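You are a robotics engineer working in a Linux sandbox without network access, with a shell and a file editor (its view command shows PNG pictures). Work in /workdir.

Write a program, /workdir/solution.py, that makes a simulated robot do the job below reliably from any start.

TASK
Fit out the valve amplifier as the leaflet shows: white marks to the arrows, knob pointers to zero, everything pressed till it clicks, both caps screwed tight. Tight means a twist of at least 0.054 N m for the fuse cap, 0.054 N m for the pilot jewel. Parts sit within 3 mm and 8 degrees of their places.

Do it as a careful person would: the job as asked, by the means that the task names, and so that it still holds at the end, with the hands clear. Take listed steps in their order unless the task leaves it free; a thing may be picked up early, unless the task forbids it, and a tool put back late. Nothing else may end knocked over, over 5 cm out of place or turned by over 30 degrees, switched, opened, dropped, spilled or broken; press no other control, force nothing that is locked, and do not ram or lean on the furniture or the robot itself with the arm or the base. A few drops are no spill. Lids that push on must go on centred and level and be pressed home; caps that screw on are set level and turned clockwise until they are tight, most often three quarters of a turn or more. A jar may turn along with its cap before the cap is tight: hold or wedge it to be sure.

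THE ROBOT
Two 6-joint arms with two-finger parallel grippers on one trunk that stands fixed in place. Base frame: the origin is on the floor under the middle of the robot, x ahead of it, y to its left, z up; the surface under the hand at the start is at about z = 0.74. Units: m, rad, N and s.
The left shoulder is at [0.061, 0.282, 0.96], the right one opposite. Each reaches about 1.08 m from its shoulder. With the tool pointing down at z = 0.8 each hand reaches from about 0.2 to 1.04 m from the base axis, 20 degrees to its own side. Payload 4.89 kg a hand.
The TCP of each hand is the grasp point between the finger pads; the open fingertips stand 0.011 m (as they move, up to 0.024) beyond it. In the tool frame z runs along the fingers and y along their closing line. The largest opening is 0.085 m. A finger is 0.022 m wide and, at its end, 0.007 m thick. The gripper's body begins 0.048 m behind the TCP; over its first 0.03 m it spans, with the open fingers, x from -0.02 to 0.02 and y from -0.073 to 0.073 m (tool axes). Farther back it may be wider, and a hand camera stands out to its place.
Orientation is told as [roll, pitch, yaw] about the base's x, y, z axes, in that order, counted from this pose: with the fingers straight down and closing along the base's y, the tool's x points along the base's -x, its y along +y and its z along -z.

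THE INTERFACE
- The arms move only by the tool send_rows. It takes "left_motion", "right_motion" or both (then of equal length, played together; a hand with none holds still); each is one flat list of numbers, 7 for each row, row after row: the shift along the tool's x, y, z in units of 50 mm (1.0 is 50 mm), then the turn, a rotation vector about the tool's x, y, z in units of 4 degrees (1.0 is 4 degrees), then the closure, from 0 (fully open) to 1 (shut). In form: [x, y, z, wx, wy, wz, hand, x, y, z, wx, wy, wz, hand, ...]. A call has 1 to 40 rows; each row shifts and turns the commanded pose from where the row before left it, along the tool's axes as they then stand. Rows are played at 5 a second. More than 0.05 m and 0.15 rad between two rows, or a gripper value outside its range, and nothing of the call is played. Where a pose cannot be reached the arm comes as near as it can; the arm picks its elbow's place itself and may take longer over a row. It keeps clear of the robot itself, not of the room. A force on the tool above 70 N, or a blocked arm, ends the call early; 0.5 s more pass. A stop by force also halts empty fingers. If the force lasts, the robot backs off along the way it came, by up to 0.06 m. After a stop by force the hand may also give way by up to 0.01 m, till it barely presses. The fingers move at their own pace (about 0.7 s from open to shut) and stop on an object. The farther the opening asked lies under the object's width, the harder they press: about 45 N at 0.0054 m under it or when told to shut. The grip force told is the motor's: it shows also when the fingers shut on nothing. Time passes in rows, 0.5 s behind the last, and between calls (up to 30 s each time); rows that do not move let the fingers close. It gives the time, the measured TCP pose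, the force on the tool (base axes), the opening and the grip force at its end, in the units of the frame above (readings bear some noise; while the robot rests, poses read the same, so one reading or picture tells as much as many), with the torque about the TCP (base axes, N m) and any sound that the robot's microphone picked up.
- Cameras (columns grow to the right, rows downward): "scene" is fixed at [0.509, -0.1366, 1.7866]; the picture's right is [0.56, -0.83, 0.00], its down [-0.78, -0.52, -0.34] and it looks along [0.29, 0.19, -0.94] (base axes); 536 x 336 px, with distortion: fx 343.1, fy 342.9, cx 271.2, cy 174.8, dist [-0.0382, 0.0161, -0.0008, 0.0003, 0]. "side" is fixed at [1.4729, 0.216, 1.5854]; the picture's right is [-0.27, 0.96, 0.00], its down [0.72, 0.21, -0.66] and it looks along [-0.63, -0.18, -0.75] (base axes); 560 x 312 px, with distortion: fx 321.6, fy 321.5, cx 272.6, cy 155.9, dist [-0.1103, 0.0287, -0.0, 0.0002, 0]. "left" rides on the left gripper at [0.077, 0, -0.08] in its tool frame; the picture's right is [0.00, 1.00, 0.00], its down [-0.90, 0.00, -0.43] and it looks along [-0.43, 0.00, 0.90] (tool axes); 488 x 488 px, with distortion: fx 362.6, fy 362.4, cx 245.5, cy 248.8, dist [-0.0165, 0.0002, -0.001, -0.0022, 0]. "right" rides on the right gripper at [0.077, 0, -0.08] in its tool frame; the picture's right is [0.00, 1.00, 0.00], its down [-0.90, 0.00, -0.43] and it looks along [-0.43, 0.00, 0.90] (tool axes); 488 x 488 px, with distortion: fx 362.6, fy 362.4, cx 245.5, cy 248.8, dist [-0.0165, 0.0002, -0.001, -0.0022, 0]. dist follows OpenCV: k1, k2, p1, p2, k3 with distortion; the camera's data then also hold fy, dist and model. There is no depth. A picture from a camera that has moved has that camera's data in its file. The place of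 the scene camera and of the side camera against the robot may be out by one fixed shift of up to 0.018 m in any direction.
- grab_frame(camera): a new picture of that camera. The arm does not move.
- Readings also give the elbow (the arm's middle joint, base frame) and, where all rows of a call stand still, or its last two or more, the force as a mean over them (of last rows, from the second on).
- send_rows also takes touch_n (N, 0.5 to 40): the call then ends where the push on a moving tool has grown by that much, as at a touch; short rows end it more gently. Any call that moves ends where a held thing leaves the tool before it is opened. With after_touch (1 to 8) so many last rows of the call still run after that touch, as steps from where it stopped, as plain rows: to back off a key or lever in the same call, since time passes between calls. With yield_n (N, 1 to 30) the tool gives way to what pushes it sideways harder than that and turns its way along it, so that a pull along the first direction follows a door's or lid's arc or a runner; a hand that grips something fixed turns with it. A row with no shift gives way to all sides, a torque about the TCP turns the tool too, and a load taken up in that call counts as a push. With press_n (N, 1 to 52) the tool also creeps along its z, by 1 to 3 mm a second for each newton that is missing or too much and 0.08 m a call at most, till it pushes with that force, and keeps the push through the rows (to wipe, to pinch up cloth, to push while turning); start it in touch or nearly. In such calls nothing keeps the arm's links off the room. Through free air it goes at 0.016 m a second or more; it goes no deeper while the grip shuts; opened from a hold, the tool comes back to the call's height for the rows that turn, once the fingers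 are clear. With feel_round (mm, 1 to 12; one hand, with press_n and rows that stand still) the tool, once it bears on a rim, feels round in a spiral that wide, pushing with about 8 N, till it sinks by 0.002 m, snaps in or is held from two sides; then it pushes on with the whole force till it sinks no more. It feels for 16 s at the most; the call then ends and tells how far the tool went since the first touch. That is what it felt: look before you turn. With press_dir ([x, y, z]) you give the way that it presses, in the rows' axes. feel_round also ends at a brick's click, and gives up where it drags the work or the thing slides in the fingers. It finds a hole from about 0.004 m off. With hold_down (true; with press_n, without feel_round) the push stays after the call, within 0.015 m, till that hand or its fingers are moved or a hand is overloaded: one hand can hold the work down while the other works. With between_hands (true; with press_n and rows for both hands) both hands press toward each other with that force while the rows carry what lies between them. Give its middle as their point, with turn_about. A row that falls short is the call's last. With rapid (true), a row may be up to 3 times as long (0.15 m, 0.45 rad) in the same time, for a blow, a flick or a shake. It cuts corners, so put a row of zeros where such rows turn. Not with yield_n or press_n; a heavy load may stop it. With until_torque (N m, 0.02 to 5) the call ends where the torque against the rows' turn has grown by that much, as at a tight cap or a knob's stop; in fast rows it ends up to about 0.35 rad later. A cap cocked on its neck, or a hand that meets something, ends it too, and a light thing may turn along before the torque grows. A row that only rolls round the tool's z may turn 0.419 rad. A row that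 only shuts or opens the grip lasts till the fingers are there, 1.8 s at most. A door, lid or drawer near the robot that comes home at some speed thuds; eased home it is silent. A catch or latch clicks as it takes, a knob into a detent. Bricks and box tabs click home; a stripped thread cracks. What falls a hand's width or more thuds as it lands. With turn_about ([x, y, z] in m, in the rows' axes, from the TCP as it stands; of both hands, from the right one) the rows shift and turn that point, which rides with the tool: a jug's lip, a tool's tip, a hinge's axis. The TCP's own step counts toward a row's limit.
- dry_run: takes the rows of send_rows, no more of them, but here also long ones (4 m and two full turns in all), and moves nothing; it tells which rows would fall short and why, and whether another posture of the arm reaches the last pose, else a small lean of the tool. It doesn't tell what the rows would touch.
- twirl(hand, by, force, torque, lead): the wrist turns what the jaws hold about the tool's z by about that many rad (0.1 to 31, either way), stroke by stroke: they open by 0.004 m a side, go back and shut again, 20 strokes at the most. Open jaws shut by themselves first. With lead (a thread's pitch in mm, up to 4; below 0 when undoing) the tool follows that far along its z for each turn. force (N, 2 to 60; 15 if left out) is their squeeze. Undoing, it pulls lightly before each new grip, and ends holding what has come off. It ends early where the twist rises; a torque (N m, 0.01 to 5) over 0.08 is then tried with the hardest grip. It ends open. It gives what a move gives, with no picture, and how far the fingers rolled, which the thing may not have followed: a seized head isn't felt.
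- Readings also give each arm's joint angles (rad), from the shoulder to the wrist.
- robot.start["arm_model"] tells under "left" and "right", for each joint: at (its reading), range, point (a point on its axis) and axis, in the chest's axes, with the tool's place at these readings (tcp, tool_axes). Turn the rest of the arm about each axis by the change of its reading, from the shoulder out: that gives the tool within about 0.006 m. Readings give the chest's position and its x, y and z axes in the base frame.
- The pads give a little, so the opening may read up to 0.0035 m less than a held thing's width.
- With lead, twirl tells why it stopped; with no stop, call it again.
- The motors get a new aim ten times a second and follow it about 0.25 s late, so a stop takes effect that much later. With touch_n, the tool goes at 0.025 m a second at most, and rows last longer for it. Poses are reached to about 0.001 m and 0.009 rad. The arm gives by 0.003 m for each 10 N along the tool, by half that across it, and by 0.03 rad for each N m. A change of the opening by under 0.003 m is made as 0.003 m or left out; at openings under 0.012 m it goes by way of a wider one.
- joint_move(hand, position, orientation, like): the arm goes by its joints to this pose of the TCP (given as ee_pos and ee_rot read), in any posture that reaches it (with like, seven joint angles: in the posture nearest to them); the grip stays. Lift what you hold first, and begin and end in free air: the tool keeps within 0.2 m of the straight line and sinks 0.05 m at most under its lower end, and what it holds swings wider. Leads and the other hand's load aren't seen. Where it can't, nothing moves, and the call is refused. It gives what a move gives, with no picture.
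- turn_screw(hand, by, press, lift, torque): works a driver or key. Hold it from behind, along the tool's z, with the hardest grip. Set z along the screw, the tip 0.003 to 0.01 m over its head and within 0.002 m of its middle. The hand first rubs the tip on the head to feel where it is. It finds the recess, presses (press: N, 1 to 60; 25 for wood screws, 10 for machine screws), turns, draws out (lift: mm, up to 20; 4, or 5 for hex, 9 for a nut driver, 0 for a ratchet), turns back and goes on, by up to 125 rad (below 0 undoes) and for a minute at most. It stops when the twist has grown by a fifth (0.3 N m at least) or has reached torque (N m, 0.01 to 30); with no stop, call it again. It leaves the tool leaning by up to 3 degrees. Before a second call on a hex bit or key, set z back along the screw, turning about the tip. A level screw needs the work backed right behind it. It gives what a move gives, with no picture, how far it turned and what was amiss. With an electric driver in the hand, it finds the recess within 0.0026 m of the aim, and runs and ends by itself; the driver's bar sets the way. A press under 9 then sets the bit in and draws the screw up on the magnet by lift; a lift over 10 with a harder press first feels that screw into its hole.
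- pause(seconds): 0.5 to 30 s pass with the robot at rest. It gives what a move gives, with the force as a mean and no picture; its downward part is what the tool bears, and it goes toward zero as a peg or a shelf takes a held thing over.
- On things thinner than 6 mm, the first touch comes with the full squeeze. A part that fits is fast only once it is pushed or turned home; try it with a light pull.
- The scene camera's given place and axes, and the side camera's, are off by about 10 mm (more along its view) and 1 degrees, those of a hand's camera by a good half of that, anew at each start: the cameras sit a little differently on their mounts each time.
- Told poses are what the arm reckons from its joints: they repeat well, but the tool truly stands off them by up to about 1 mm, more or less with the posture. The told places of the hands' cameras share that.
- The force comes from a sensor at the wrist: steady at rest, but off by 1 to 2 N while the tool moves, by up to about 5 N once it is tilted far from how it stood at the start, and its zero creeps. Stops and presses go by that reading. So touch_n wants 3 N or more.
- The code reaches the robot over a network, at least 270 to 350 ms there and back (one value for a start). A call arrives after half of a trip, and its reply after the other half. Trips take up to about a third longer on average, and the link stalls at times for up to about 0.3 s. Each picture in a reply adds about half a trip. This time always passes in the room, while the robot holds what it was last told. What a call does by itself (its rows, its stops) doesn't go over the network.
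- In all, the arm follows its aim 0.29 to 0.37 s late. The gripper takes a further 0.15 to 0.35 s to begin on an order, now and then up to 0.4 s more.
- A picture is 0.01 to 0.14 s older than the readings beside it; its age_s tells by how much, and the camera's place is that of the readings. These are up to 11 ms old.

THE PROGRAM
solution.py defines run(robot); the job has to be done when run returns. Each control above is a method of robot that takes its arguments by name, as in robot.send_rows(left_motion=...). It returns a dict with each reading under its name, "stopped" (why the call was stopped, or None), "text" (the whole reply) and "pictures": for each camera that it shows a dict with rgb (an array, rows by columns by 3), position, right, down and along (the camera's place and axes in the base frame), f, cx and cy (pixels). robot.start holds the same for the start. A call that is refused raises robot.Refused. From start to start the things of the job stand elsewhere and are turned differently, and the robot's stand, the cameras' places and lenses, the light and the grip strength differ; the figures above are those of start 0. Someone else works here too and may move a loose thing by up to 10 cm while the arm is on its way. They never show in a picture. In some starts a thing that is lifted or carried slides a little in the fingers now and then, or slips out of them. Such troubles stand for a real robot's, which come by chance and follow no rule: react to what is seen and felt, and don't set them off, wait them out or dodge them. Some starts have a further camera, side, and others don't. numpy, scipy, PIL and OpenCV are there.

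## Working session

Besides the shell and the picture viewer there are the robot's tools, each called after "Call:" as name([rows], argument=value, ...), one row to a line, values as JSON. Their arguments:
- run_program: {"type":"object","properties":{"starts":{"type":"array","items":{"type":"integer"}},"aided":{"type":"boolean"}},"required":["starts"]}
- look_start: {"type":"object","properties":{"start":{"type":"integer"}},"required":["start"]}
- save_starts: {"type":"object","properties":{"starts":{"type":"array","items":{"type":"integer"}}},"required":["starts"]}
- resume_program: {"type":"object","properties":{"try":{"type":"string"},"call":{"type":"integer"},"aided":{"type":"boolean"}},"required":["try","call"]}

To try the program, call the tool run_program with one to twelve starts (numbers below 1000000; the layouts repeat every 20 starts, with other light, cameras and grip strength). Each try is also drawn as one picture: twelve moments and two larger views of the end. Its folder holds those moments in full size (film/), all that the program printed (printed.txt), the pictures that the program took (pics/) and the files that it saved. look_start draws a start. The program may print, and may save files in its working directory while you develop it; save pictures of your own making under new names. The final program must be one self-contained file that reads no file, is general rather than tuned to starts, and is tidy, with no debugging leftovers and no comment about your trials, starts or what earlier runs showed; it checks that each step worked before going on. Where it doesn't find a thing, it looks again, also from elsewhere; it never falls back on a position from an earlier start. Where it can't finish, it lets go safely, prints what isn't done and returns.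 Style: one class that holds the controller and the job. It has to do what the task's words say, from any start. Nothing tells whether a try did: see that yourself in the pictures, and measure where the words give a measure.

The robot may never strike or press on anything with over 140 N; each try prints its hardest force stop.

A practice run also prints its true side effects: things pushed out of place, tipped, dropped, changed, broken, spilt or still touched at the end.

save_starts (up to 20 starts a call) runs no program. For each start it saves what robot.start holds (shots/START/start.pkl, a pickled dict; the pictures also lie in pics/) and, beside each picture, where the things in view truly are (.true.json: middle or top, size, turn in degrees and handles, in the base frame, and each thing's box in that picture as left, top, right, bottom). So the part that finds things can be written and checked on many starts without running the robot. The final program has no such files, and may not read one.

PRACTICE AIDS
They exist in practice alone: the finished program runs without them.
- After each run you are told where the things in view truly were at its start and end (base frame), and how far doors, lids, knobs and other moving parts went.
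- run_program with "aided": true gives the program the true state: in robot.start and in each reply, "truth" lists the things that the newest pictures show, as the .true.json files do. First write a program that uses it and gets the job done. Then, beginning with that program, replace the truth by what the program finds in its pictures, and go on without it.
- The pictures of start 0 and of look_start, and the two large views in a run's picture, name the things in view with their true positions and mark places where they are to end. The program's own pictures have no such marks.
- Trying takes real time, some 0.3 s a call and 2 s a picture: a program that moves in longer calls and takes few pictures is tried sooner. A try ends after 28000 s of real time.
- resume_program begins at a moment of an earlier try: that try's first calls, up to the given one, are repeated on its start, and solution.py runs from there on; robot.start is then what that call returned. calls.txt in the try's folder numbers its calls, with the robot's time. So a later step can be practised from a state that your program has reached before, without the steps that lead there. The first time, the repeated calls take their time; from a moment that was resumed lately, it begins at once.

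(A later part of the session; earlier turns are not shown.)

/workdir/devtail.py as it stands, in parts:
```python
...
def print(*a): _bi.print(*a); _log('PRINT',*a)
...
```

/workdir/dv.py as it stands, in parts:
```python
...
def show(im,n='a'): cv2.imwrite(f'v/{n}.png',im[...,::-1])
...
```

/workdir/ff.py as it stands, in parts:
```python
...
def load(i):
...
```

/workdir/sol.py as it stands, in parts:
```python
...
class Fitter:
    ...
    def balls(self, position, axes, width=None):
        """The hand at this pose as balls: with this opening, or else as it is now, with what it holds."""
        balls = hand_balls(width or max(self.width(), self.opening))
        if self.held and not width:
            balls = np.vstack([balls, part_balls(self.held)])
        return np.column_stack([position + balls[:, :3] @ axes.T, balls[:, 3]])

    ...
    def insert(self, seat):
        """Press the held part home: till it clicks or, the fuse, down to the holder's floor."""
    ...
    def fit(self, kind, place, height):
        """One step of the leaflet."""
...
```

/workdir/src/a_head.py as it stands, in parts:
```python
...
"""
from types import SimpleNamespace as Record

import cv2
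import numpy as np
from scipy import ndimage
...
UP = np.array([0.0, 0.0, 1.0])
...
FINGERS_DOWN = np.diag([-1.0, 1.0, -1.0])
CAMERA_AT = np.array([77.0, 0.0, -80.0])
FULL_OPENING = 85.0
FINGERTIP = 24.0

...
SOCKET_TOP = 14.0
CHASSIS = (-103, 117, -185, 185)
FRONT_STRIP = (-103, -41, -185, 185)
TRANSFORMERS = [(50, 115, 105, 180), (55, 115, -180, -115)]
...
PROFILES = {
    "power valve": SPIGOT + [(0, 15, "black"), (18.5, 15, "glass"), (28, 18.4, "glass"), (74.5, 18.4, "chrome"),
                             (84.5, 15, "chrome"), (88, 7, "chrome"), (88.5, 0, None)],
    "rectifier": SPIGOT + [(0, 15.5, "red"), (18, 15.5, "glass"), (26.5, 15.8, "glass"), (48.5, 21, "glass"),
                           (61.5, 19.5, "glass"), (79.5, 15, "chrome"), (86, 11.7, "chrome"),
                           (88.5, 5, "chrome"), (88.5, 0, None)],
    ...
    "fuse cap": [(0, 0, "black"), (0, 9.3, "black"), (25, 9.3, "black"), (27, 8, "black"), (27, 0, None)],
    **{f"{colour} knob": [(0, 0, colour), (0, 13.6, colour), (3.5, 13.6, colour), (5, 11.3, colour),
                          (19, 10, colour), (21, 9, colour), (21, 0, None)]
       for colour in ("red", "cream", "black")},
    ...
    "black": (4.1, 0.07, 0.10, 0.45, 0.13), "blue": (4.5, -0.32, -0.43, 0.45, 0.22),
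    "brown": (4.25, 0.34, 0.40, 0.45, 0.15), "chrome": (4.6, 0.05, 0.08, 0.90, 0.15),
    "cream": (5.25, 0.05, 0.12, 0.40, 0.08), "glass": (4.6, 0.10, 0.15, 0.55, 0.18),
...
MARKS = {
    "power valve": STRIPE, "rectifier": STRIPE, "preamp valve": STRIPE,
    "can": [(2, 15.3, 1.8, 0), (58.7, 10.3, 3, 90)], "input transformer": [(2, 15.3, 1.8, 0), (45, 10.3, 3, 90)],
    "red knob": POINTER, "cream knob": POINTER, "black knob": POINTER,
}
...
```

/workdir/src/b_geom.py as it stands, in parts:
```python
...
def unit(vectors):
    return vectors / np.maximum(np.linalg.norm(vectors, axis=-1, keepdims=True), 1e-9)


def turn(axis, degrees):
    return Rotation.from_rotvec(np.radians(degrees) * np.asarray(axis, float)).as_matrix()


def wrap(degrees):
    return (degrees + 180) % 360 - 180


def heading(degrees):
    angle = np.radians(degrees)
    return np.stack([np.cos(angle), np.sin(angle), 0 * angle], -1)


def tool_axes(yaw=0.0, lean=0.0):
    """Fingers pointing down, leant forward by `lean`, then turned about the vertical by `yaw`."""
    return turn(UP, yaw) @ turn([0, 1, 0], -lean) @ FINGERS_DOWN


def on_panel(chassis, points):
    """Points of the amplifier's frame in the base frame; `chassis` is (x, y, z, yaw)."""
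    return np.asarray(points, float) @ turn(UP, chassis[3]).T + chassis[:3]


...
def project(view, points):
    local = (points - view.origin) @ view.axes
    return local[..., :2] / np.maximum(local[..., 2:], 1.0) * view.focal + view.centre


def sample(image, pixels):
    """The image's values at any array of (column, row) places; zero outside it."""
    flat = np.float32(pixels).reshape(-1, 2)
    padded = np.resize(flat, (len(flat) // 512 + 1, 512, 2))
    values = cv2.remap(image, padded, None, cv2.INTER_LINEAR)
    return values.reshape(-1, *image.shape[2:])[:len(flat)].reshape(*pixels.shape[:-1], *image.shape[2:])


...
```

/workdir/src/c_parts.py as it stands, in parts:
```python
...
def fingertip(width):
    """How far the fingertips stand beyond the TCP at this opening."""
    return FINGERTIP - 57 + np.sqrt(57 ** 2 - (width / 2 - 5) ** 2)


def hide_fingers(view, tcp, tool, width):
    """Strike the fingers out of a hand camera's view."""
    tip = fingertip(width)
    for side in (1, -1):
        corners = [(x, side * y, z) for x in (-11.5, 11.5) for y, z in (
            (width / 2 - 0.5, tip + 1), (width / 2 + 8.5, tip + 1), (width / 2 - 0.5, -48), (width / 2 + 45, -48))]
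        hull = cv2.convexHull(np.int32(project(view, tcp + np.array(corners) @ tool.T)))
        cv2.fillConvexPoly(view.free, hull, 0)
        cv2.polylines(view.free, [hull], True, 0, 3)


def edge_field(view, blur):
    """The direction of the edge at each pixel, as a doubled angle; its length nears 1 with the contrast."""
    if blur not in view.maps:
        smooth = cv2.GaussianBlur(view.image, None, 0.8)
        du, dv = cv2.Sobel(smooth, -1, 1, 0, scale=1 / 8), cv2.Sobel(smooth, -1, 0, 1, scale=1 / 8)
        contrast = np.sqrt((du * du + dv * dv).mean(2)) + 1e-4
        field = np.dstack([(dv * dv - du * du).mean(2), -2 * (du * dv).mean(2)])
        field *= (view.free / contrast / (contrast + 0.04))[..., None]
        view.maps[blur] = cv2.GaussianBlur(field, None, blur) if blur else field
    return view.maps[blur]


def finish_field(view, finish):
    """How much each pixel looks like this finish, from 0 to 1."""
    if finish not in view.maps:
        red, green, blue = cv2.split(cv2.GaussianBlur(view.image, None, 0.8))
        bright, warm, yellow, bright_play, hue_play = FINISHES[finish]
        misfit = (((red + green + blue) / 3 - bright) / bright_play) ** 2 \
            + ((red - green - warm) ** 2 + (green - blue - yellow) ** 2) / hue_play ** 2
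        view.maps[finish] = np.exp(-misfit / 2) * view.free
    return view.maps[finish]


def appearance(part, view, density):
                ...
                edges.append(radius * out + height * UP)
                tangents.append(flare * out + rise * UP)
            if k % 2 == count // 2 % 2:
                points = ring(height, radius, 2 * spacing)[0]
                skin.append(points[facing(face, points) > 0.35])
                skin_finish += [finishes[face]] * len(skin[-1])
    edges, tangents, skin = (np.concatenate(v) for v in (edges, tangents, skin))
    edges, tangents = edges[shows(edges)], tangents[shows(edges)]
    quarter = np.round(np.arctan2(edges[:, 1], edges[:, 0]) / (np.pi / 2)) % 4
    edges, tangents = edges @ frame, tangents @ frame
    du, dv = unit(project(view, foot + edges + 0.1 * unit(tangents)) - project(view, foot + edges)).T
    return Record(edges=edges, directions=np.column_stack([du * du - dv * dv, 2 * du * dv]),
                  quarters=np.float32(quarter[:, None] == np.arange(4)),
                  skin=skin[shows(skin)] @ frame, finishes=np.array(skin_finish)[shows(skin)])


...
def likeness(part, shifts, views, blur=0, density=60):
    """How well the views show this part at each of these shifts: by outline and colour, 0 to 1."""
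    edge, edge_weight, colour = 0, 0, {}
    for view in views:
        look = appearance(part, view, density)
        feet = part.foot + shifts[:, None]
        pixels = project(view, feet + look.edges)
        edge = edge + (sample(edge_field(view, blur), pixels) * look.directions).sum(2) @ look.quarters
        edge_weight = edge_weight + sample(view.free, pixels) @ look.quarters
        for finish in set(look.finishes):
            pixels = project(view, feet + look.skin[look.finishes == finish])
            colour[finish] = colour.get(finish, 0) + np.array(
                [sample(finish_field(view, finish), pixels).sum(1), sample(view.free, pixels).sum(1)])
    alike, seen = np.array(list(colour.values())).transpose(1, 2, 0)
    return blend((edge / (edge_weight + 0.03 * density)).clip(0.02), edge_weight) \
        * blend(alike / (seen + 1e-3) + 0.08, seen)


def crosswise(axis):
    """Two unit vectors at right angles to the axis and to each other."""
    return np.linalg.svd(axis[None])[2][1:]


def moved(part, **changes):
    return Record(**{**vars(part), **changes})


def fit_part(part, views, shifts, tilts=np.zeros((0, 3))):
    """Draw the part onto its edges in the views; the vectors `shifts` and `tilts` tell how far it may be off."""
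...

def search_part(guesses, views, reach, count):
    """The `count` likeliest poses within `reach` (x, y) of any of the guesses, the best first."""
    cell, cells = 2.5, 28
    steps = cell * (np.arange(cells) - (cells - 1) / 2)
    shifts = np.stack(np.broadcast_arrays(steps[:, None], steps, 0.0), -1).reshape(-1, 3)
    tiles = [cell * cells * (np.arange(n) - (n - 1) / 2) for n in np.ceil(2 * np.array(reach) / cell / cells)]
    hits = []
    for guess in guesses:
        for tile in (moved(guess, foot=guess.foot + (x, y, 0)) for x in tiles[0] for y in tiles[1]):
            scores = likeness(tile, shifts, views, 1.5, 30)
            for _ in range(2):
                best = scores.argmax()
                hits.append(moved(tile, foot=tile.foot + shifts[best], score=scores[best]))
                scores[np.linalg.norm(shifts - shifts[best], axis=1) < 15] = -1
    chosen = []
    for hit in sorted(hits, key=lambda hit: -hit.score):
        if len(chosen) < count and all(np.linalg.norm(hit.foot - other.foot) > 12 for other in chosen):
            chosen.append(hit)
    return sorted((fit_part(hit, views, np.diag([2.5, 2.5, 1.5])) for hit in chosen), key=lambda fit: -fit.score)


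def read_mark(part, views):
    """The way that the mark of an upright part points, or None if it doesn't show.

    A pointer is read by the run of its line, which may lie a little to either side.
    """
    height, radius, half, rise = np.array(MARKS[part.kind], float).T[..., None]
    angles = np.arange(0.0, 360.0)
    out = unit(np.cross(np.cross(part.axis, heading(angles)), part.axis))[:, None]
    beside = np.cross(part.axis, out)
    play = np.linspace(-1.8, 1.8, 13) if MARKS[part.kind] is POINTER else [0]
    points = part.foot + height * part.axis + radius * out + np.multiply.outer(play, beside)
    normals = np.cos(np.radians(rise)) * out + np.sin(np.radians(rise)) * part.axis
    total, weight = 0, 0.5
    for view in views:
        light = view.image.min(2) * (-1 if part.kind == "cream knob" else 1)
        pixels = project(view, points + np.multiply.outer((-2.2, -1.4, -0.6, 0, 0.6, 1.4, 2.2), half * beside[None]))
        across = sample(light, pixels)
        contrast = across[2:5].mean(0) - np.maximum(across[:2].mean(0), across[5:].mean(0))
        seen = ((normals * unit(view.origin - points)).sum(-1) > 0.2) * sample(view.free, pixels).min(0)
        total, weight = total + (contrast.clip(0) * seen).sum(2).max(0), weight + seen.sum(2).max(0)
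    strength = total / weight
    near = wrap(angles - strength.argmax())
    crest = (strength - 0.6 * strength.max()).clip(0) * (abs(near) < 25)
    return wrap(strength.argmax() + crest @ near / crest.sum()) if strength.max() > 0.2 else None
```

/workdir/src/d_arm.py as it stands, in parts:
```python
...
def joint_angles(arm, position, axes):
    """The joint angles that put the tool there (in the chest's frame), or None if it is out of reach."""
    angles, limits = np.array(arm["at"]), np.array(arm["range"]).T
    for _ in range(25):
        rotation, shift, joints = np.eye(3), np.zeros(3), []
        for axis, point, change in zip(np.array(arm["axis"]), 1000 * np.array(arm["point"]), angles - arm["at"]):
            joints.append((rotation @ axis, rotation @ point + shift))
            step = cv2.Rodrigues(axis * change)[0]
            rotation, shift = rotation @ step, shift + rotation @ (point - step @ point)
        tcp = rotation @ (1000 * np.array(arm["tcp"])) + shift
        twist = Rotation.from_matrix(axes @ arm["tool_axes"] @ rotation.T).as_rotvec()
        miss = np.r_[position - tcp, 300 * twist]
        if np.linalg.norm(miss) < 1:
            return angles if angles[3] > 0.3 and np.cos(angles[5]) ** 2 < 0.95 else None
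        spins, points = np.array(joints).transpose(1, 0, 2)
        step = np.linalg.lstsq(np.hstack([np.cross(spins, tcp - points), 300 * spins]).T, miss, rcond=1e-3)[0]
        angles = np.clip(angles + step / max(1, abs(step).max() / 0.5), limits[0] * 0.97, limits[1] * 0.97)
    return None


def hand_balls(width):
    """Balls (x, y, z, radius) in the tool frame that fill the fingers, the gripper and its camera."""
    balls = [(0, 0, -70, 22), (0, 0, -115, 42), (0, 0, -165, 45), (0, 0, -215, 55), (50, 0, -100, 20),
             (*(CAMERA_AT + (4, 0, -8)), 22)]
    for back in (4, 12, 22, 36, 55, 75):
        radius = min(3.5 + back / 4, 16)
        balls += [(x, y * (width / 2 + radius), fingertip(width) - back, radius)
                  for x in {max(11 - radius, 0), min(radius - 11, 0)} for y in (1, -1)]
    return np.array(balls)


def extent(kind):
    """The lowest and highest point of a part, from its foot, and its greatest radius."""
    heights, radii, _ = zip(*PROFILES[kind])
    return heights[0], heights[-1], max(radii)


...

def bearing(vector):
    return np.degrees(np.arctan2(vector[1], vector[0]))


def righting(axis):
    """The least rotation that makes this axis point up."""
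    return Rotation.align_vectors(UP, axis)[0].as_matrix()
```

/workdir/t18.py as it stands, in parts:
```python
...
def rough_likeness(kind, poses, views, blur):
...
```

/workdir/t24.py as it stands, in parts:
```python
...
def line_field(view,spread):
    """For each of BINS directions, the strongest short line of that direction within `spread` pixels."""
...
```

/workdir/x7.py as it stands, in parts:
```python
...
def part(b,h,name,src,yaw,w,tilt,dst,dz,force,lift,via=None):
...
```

View /workdir/v/a.png

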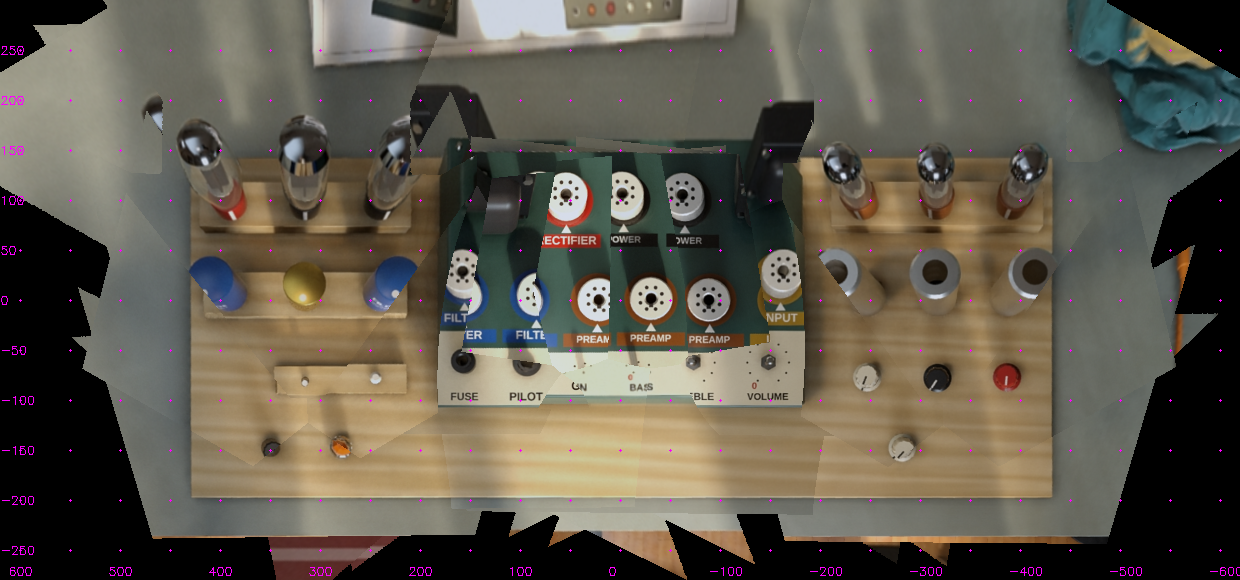

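View /workdir/start0/pics/000_side.png

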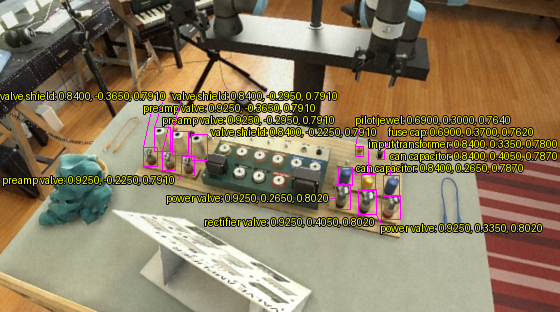

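```bash
cd /workdir; cp -r src src_old1; python3 - <<'E'
def sub(s,a,b,n=1):
    assert s.count(a)>=1,a
    return s.replace(a,b)
def between(s,a,b,new):
    i=s.index(a); j=s.index(b,i) if b else len(s); return s[:i]+new+s[j:]
p='src/a_head.py'; s=open(p).read()
s=sub(s,'CAMERA_AT = np.array([77.0, 0.0, -80.0])\n','CAMERA_AT = np.array([77.0, 0.0, -80.0])\nCAMERA_LOOKS = np.array([-0.43, 0.0, 0.90])\n')
s=sub(s,'CHASSIS = (-103, 117, -185, 185)\n','BOARD, BOARD_THICKNESS = (-197, 142, -430, 430), 8.5\nLEAFLET = (225, 400, -350, 350)\nCHASSIS = (-103, 117, -185, 185)\n')
s=sub(s,'''[(0, 0, colour), (0, 13.6, colour), (3.5, 13.6, colour), (5, 11.3, colour),
                          (19, 10, colour), (21, 9, colour), (21, 0, None)]''','''[(0, 0, "black"), (0, 3.2, colour), (0, 13.6, colour), (3.5, 13.6, colour),
                          (5, 11.3, colour), (19, 10, colour), (21, 9, colour), (21, 0, None)]''')
s=sub(s,'"brown": (4.25, 0.34, 0.40, 0.45, 0.15)','"brown": (4.4, 0.35, 0.37, 0.50, 0.15)')
s=sub(s,'import cv2\n','import cv2\n').replace('from types import','from collections import Counter\nfrom types import')
open(p,'w').write(s)

p='src/b_geom.py'; s=open(p).read()
s=sub(s,'''def tool_axes(''','''def bearing(vector):
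    return np.degrees(np.arctan2(vector[1], vector[0]))


def crosswise(axis):
    """Two unit vectors at right angles to the axis and to each other."""
    return np.linalg.svd(axis[None])[2][1:]


def swing(start, goal):
    """The least rotation, as a vector in degrees, that takes one direction to another."""
    normal = np.cross(start, goal)
    return unit(normal) * np.degrees(np.arctan2(np.linalg.norm(normal), start @ goal))


def tool_axes(''')
s=sub(s,'''def on_panel(''','''def attitude(axes):
    """The tool's axes as a swing away from the vertical (x, y) that follows a yaw."""
    lean = swing(-UP, axes[:, 2])
    return np.r_[lean[:2], bearing(-turn(lean, -1) @ axes[:, 0])]


def turning(start, goal, shares):
    """The tool's axes on the way between two attitudes; the wrist never winds through the back."""
    return [turn((x, y, 0), 1) @ tool_axes(yaw) for x, y, yaw in start + np.outer(shares, goal - start)]


def on_panel(''')
open(p,'w').write(s)

p='src/c_parts.py'; s=open(p).read()
s=between(s,'def hide_fingers(','def edge_field(','''def hide(view, points):
    """Strike the solid that these points span out of the view."""
    hull = cv2.convexHull(np.int32(project(view, points).clip(-999, 1999)))
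    cv2.fillConvexPoly(view.free, hull, 0)
    cv2.polylines(view.free, [hull], True, 0, 3)
    view.maps = {}


def hide_fingers(view, tcp, tool, width):
    tip = fingertip(width)
    for side in (1, -1):
        corners = [(x, side * (width / 2 + y), z) for x in (-11.5, 11.5)
                   for y, z in ((-0.5, tip + 1), (8.5, tip + 1), (-0.5, -48), (45, -48))]
        hide(view, tcp + np.array(corners) @ tool.T)


def hide_part(view, part):
    ring = heading(np.arange(0, 360, 30))[:, :2] @ crosswise(part.axis)
    hide(view, np.vstack([part.foot + max(height, part.sunk) * part.axis + radius * ring
                          for height, radius, _ in PROFILES[part.kind]]))


''')
s=sub(s,'''def finish_field(''','''def line_field(view, spread):
    """The strongest short line within `spread` pixels: a picture for each of 12 directions, one under another."""
    if ("lines", spread) not in view.maps:
        pages, disc = [], cv2.getStructuringElement(cv2.MORPH_ELLIPSE, (2 * spread + 1,) * 2)
        for angle in np.arange(0, 180, 15):
            stroke = np.zeros((9, 9), np.float32)
            columns, rows, _ = np.int32(np.round(4 + np.outer(heading(angle), np.linspace(-4, 4, 17))))
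            np.add.at(stroke, (rows, columns), 1 / 17)
            along = edge_field(view, 0) @ np.float32(heading(2 * angle)[:2])
            pages.append(cv2.dilate(cv2.filter2D(along, -1, stroke), disc))
        view.maps["lines", spread] = np.vstack(pages).clip(0)
    return view.maps["lines", spread]


def finish_field(''')
s=between(s,'def crosswise(','def moved(','')
s=sub(s,'''    quarter = np.round(np.arctan2(edges[:, 1], edges[:, 0]) / (np.pi / 2)) % 4
''','''    flank = np.sign(edges[:, 1]) * (abs(edges[:, 1]) > abs(edges[:, 0]))
''')
s=sub(s,"quarters=np.float32(quarter[:, None] == np.arange(4))","flanks=np.float32(flank[:, None] == (-1, 0, 1))").replace('look.quarters','look.flanks')
s=sub(s,'''def read_mark(''','''def rough_likeness(kind, poses, views, spread):
    """A quick log score of many poses (middle and axis, a row each), by the part's flanks, ends and colours."""
    levels, widths, finishes = zip(*PROFILES[kind])
    heights = levels[-1] * (np.arange(5) + 0.5) / 5
    radii = np.interp(heights, levels, widths)
    finishes = [finishes[k - 1] for k in np.searchsorted(levels, heights)]
    middle, axis = np.hsplit(poses, 2)
    edge, colour, seen = 0, 0, 0.7
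    for view in views:
        sight, centre, page = unit(middle - view.origin), project(view, middle), len(view.free)
        along = project(view, middle + axis) - centre
        across = project(view, middle + unit(np.cross(axis, sight))) - centre
        slant = (axis * sight).sum(1, keepdims=True)
        bulge = unit(along) * np.linalg.norm(across, axis=1, keepdims=True) * slant
        spine, flanks = centre + np.multiply.outer(heights - levels[-1] / 2, along), np.multiply.outer(radii, across)
        foot, top = (along * levels[-1] / 2 + bulge * np.sign(slant) * r for r in (radii[0], 0.8 * radii[-1]))
        direction, shown = np.round(bearing(across.T) / 15), sample(view.free, spine).mean(0)
        lines = [(spine + flanks, 6), (spine - flanks, 6), ((centre - foot)[None], 0), ((centre + top)[None], 0)]
        edge = edge + shown * np.array([
            sample(line_field(view, spread), pixels.clip(0, page - 1) + np.outer((direction + k) % 12, (0, page))).mean(0)
            for pixels, k in lines])
        colour = colour + np.array([sample(finish_field(view, finish), pixels + radius * bulge)
                                    for finish, pixels, radius in zip(finishes, spine, radii)])
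        seen = seen + shown
    return (0.35, 0.35, 0.15, 0.15) @ np.log(edge / seen + 0.05) + 0.6 * np.log(colour / seen + 0.08).mean(0)


def search_fallen(kind, poses, views, possible):
    """Sift and refine these guesses at a part that may lie any way; gives the likeliest poses, the best first."""
    random = np.random.default_rng(0)
    high = extent(kind)[1]
    scores = np.concatenate([rough_likeness(kind, batch, views, 3) for batch in np.array_split(poses, 40)])
    poses = poses[np.argsort(-scores)[:len(poses) // 50]]
    poses = poses[possible(poses)][:len(poses) // 6]
    for spread, size in ((3, 4), (3, 3), (1, 2), (1, 1.5), (1, 1), (1, 0.6)):
        tries = poses + size * random.normal(size=(30, *poses.shape)) * np.repeat((1, 2 / high), 3)
        tries[0], tries[1:, :, 3:] = poses, unit(tries[1:, :, 3:])
        scores = rough_likeness(kind, tries.reshape(-1, 6), views, spread).reshape(30, -1)
        poses = tries[scores.argmax(0), np.arange(len(poses))][np.argsort(-scores.max(0))]
        poses = poses[possible(poses)]
    fits = []
    while len(poses) and len(fits) < 20:
        middle, axis = np.split(poses[0], 2)
        poses = poses[(np.linalg.norm(poses[:, :3] - middle, axis=1) > 10) | (abs(poses[:, 3:] @ axis) < 0.9)]
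        fits += [fit_freely(Record(kind=kind, foot=middle - high / 2 * way, axis=way, sunk=0, mark=None), views)
                 for way in (axis, -axis)]
    return sorted(fits, key=lambda fit: -fit.score)


def read_mark(''')
s=sub(s,'''def search_part(''','''def fit_freely(part, views, slack=1.5):
    sides = crosswise(part.axis)
    return fit_part(part, views, slack * np.vstack([sides, 2 * part.axis]), 100 * slack / extent(part.kind)[1] * sides)


def search_part(''')
s=between(s,'def read_mark(','    beside = np','''def read_mark(part, views):
    """The way that the part's mark points, or None if it doesn't show.

    A pointer is read by the run of its line, which may lie a little to either side.
    """
    height, radius, half, rise = np.array(MARKS[part.kind], float).T[..., None]
    angles, plane = np.arange(0.0, 360.0), crosswise(part.axis)
    out = (heading(angles)[:, :2] @ plane)[:, None]
''')
s=sub(s,"    return wrap(strength.argmax() + crest @ near / crest.sum()) if strength.max() > 0.2 else None","    return heading(strength.argmax() + crest @ near / crest.sum())[:2] @ plane if strength.max() > 0.2 else None")
open(p,'w').write(s)

p='src/d_arm.py'; s=open(p).read()
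s=between(s,'def bearing(',None,'''def middle_of(part):
    return part.foot + extent(part.kind)[1] / 2 * part.axis


def random_grips(part, count, random):
    """Ways to close the fingers across a part, however it lies: TCP places, tool axes, widths and lengths of touch."""
    levels, widths, _ = zip(*PROFILES[part.kind])
    heights = np.arange(0.5, levels[-1])
    radii = np.interp(heights, levels, widths)
    lean = np.radians(random.uniform(0, 62, (count, 1)))
    z = np.sin(lean) * heading(random.uniform(0, 360, count)) - np.cos(lean) * UP
    y = unit(np.cross(part.axis, z)) * random.choice((1, -1), (count, 1))
    x = np.cross(y, z)
    height, aside, depth = random.uniform((0, -9, 2), (levels[-1], 9, 15), (count, 3)).T[..., None]
    along = heights - height
    between = (abs(aside + along * (x @ part.axis)[:, None]) < 11) & (along * (z @ part.axis)[:, None] < depth)
    radius = (radii * between).max(1)
    touch = (between & (radii > radius[:, None] - 0.6)).sum(1) * (radius > 0.7 * radii.max())
    positions = part.foot + height * part.axis - aside * x - (fingertip(2 * radius)[:, None] - depth) * z
    return positions, np.stack([x, y, z], -1), 2 * radius, touch


def placed(balls, positions, axes):
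    """Balls of the tool frame at one pose or at many."""
    middles = np.asarray(positions)[..., None, :] + balls[:, :3] @ np.swapaxes(axes, -1, -2)
    return np.concatenate([middles, np.broadcast_to(balls[:, 3:], (*middles.shape[:-1], 1))], -1)
''')
s=sub(s,'''    angles, limits = np.array(arm["at"]), np.array(arm["range"]).T
''','''    angles, limits = np.array(arm["at"]), np.array(arm["range"]).T
    angles[6] -= np.radians(attitude(axes)[2])
''')
s=sub(s,'''             (*(CAMERA_AT + (4, 0, -8)), 22)]
''','''             (*(CAMERA_AT + (4, 0, -8)), 22)]
    balls += [(x, y * (width / 2 + out), fingertip(width) - 1, 1) for x in (10, -10) for y in (1, -1) for out in (1, 6)]
''')
open(p,'w').write(s)
E
python3 - <<'E'
import sys; sys.path.insert(0,'/workdir')
import pickle,numpy as np
st,R=pickle.load(open('/workdir/runs/016_start103/rec.pkl','rb'))
for n,k,r in R[:40]:
    if 'right_ee_rot' in r and 'right_motion' in k: print(np.degrees(r['right_ee_rot']).round(),np.degrees(r['right_joint angles']).round())
print(np.degrees(st['arm_model']['right']['range']).round().tolist()); print(np.round(st['arm_model']['right']['point'],3).tolist(),st['arm_model']['right']['tcp'])
E
```

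```text
[-0.  0. -0.] [21. 46.  0. 42. 88. 90. 21.]
[0. 0. 0.] [21. 46.  0. 42. 88. 90. 21.]
[  -0.   -0. -100.] [ 20.  59.   0.  33.  92.  90. 120.]
[ 0.  0. -0.] [ 14.  51.   0.  49. 100.  90.  14.]
[  0.  -0. 100.] [ 20.  59.   0.  34.  93.  90. -80.]
[  0. -15.   0.] [ 27.  55.   0.  48. 116.  97.  26.]
[  0. -32.   0.] [ 25.  40.   0.  86. 156. 103.  22.]
[ 0. -0.  0.] [ -1.  26.   0.  85. 112.  90.  -1.]
[  0.  -0. -30.] [  1.  38.   0.  67. 105.  90.  31.]
[  0.  -0. -30.] [  1.  38.   0.  67. 105.  90.  31.]
[ 0.  0. 30.] [ -3.  37.   0.  69. 105.  90. -34.]
[0. 0. 0.] [-1. 47.  0. 52. 98. 90. -1.]
[-0. -0.  0.] [-1. 46.  0. 52. 99. 90. -1.]
[-0. -0.  0.] [-1. 46.  0. 53. 99. 90. -1.]
[-0. -0.  0.] [-12.   7.   0. 101. 108.  90. -12.]
[[-170.0, 170.0], [-95.0, 112.0], [0.0, 0.0], [2.0, 164.0], [-66.0, 273.0], [-170.0, 170.0], [-175.0, 175.0]]
[[0.06, -0.42, 0.0], [0.06, -0.282, 0.0], [0.06, -0.282, 0.0], [0.177, -0.413, 0.409], [0.56, -0.413, 0.324], [0.56, -0.286, 0.324], [0.66, -0.286, 0.224]] [0.6599, -0.2862, 0.0822]
```

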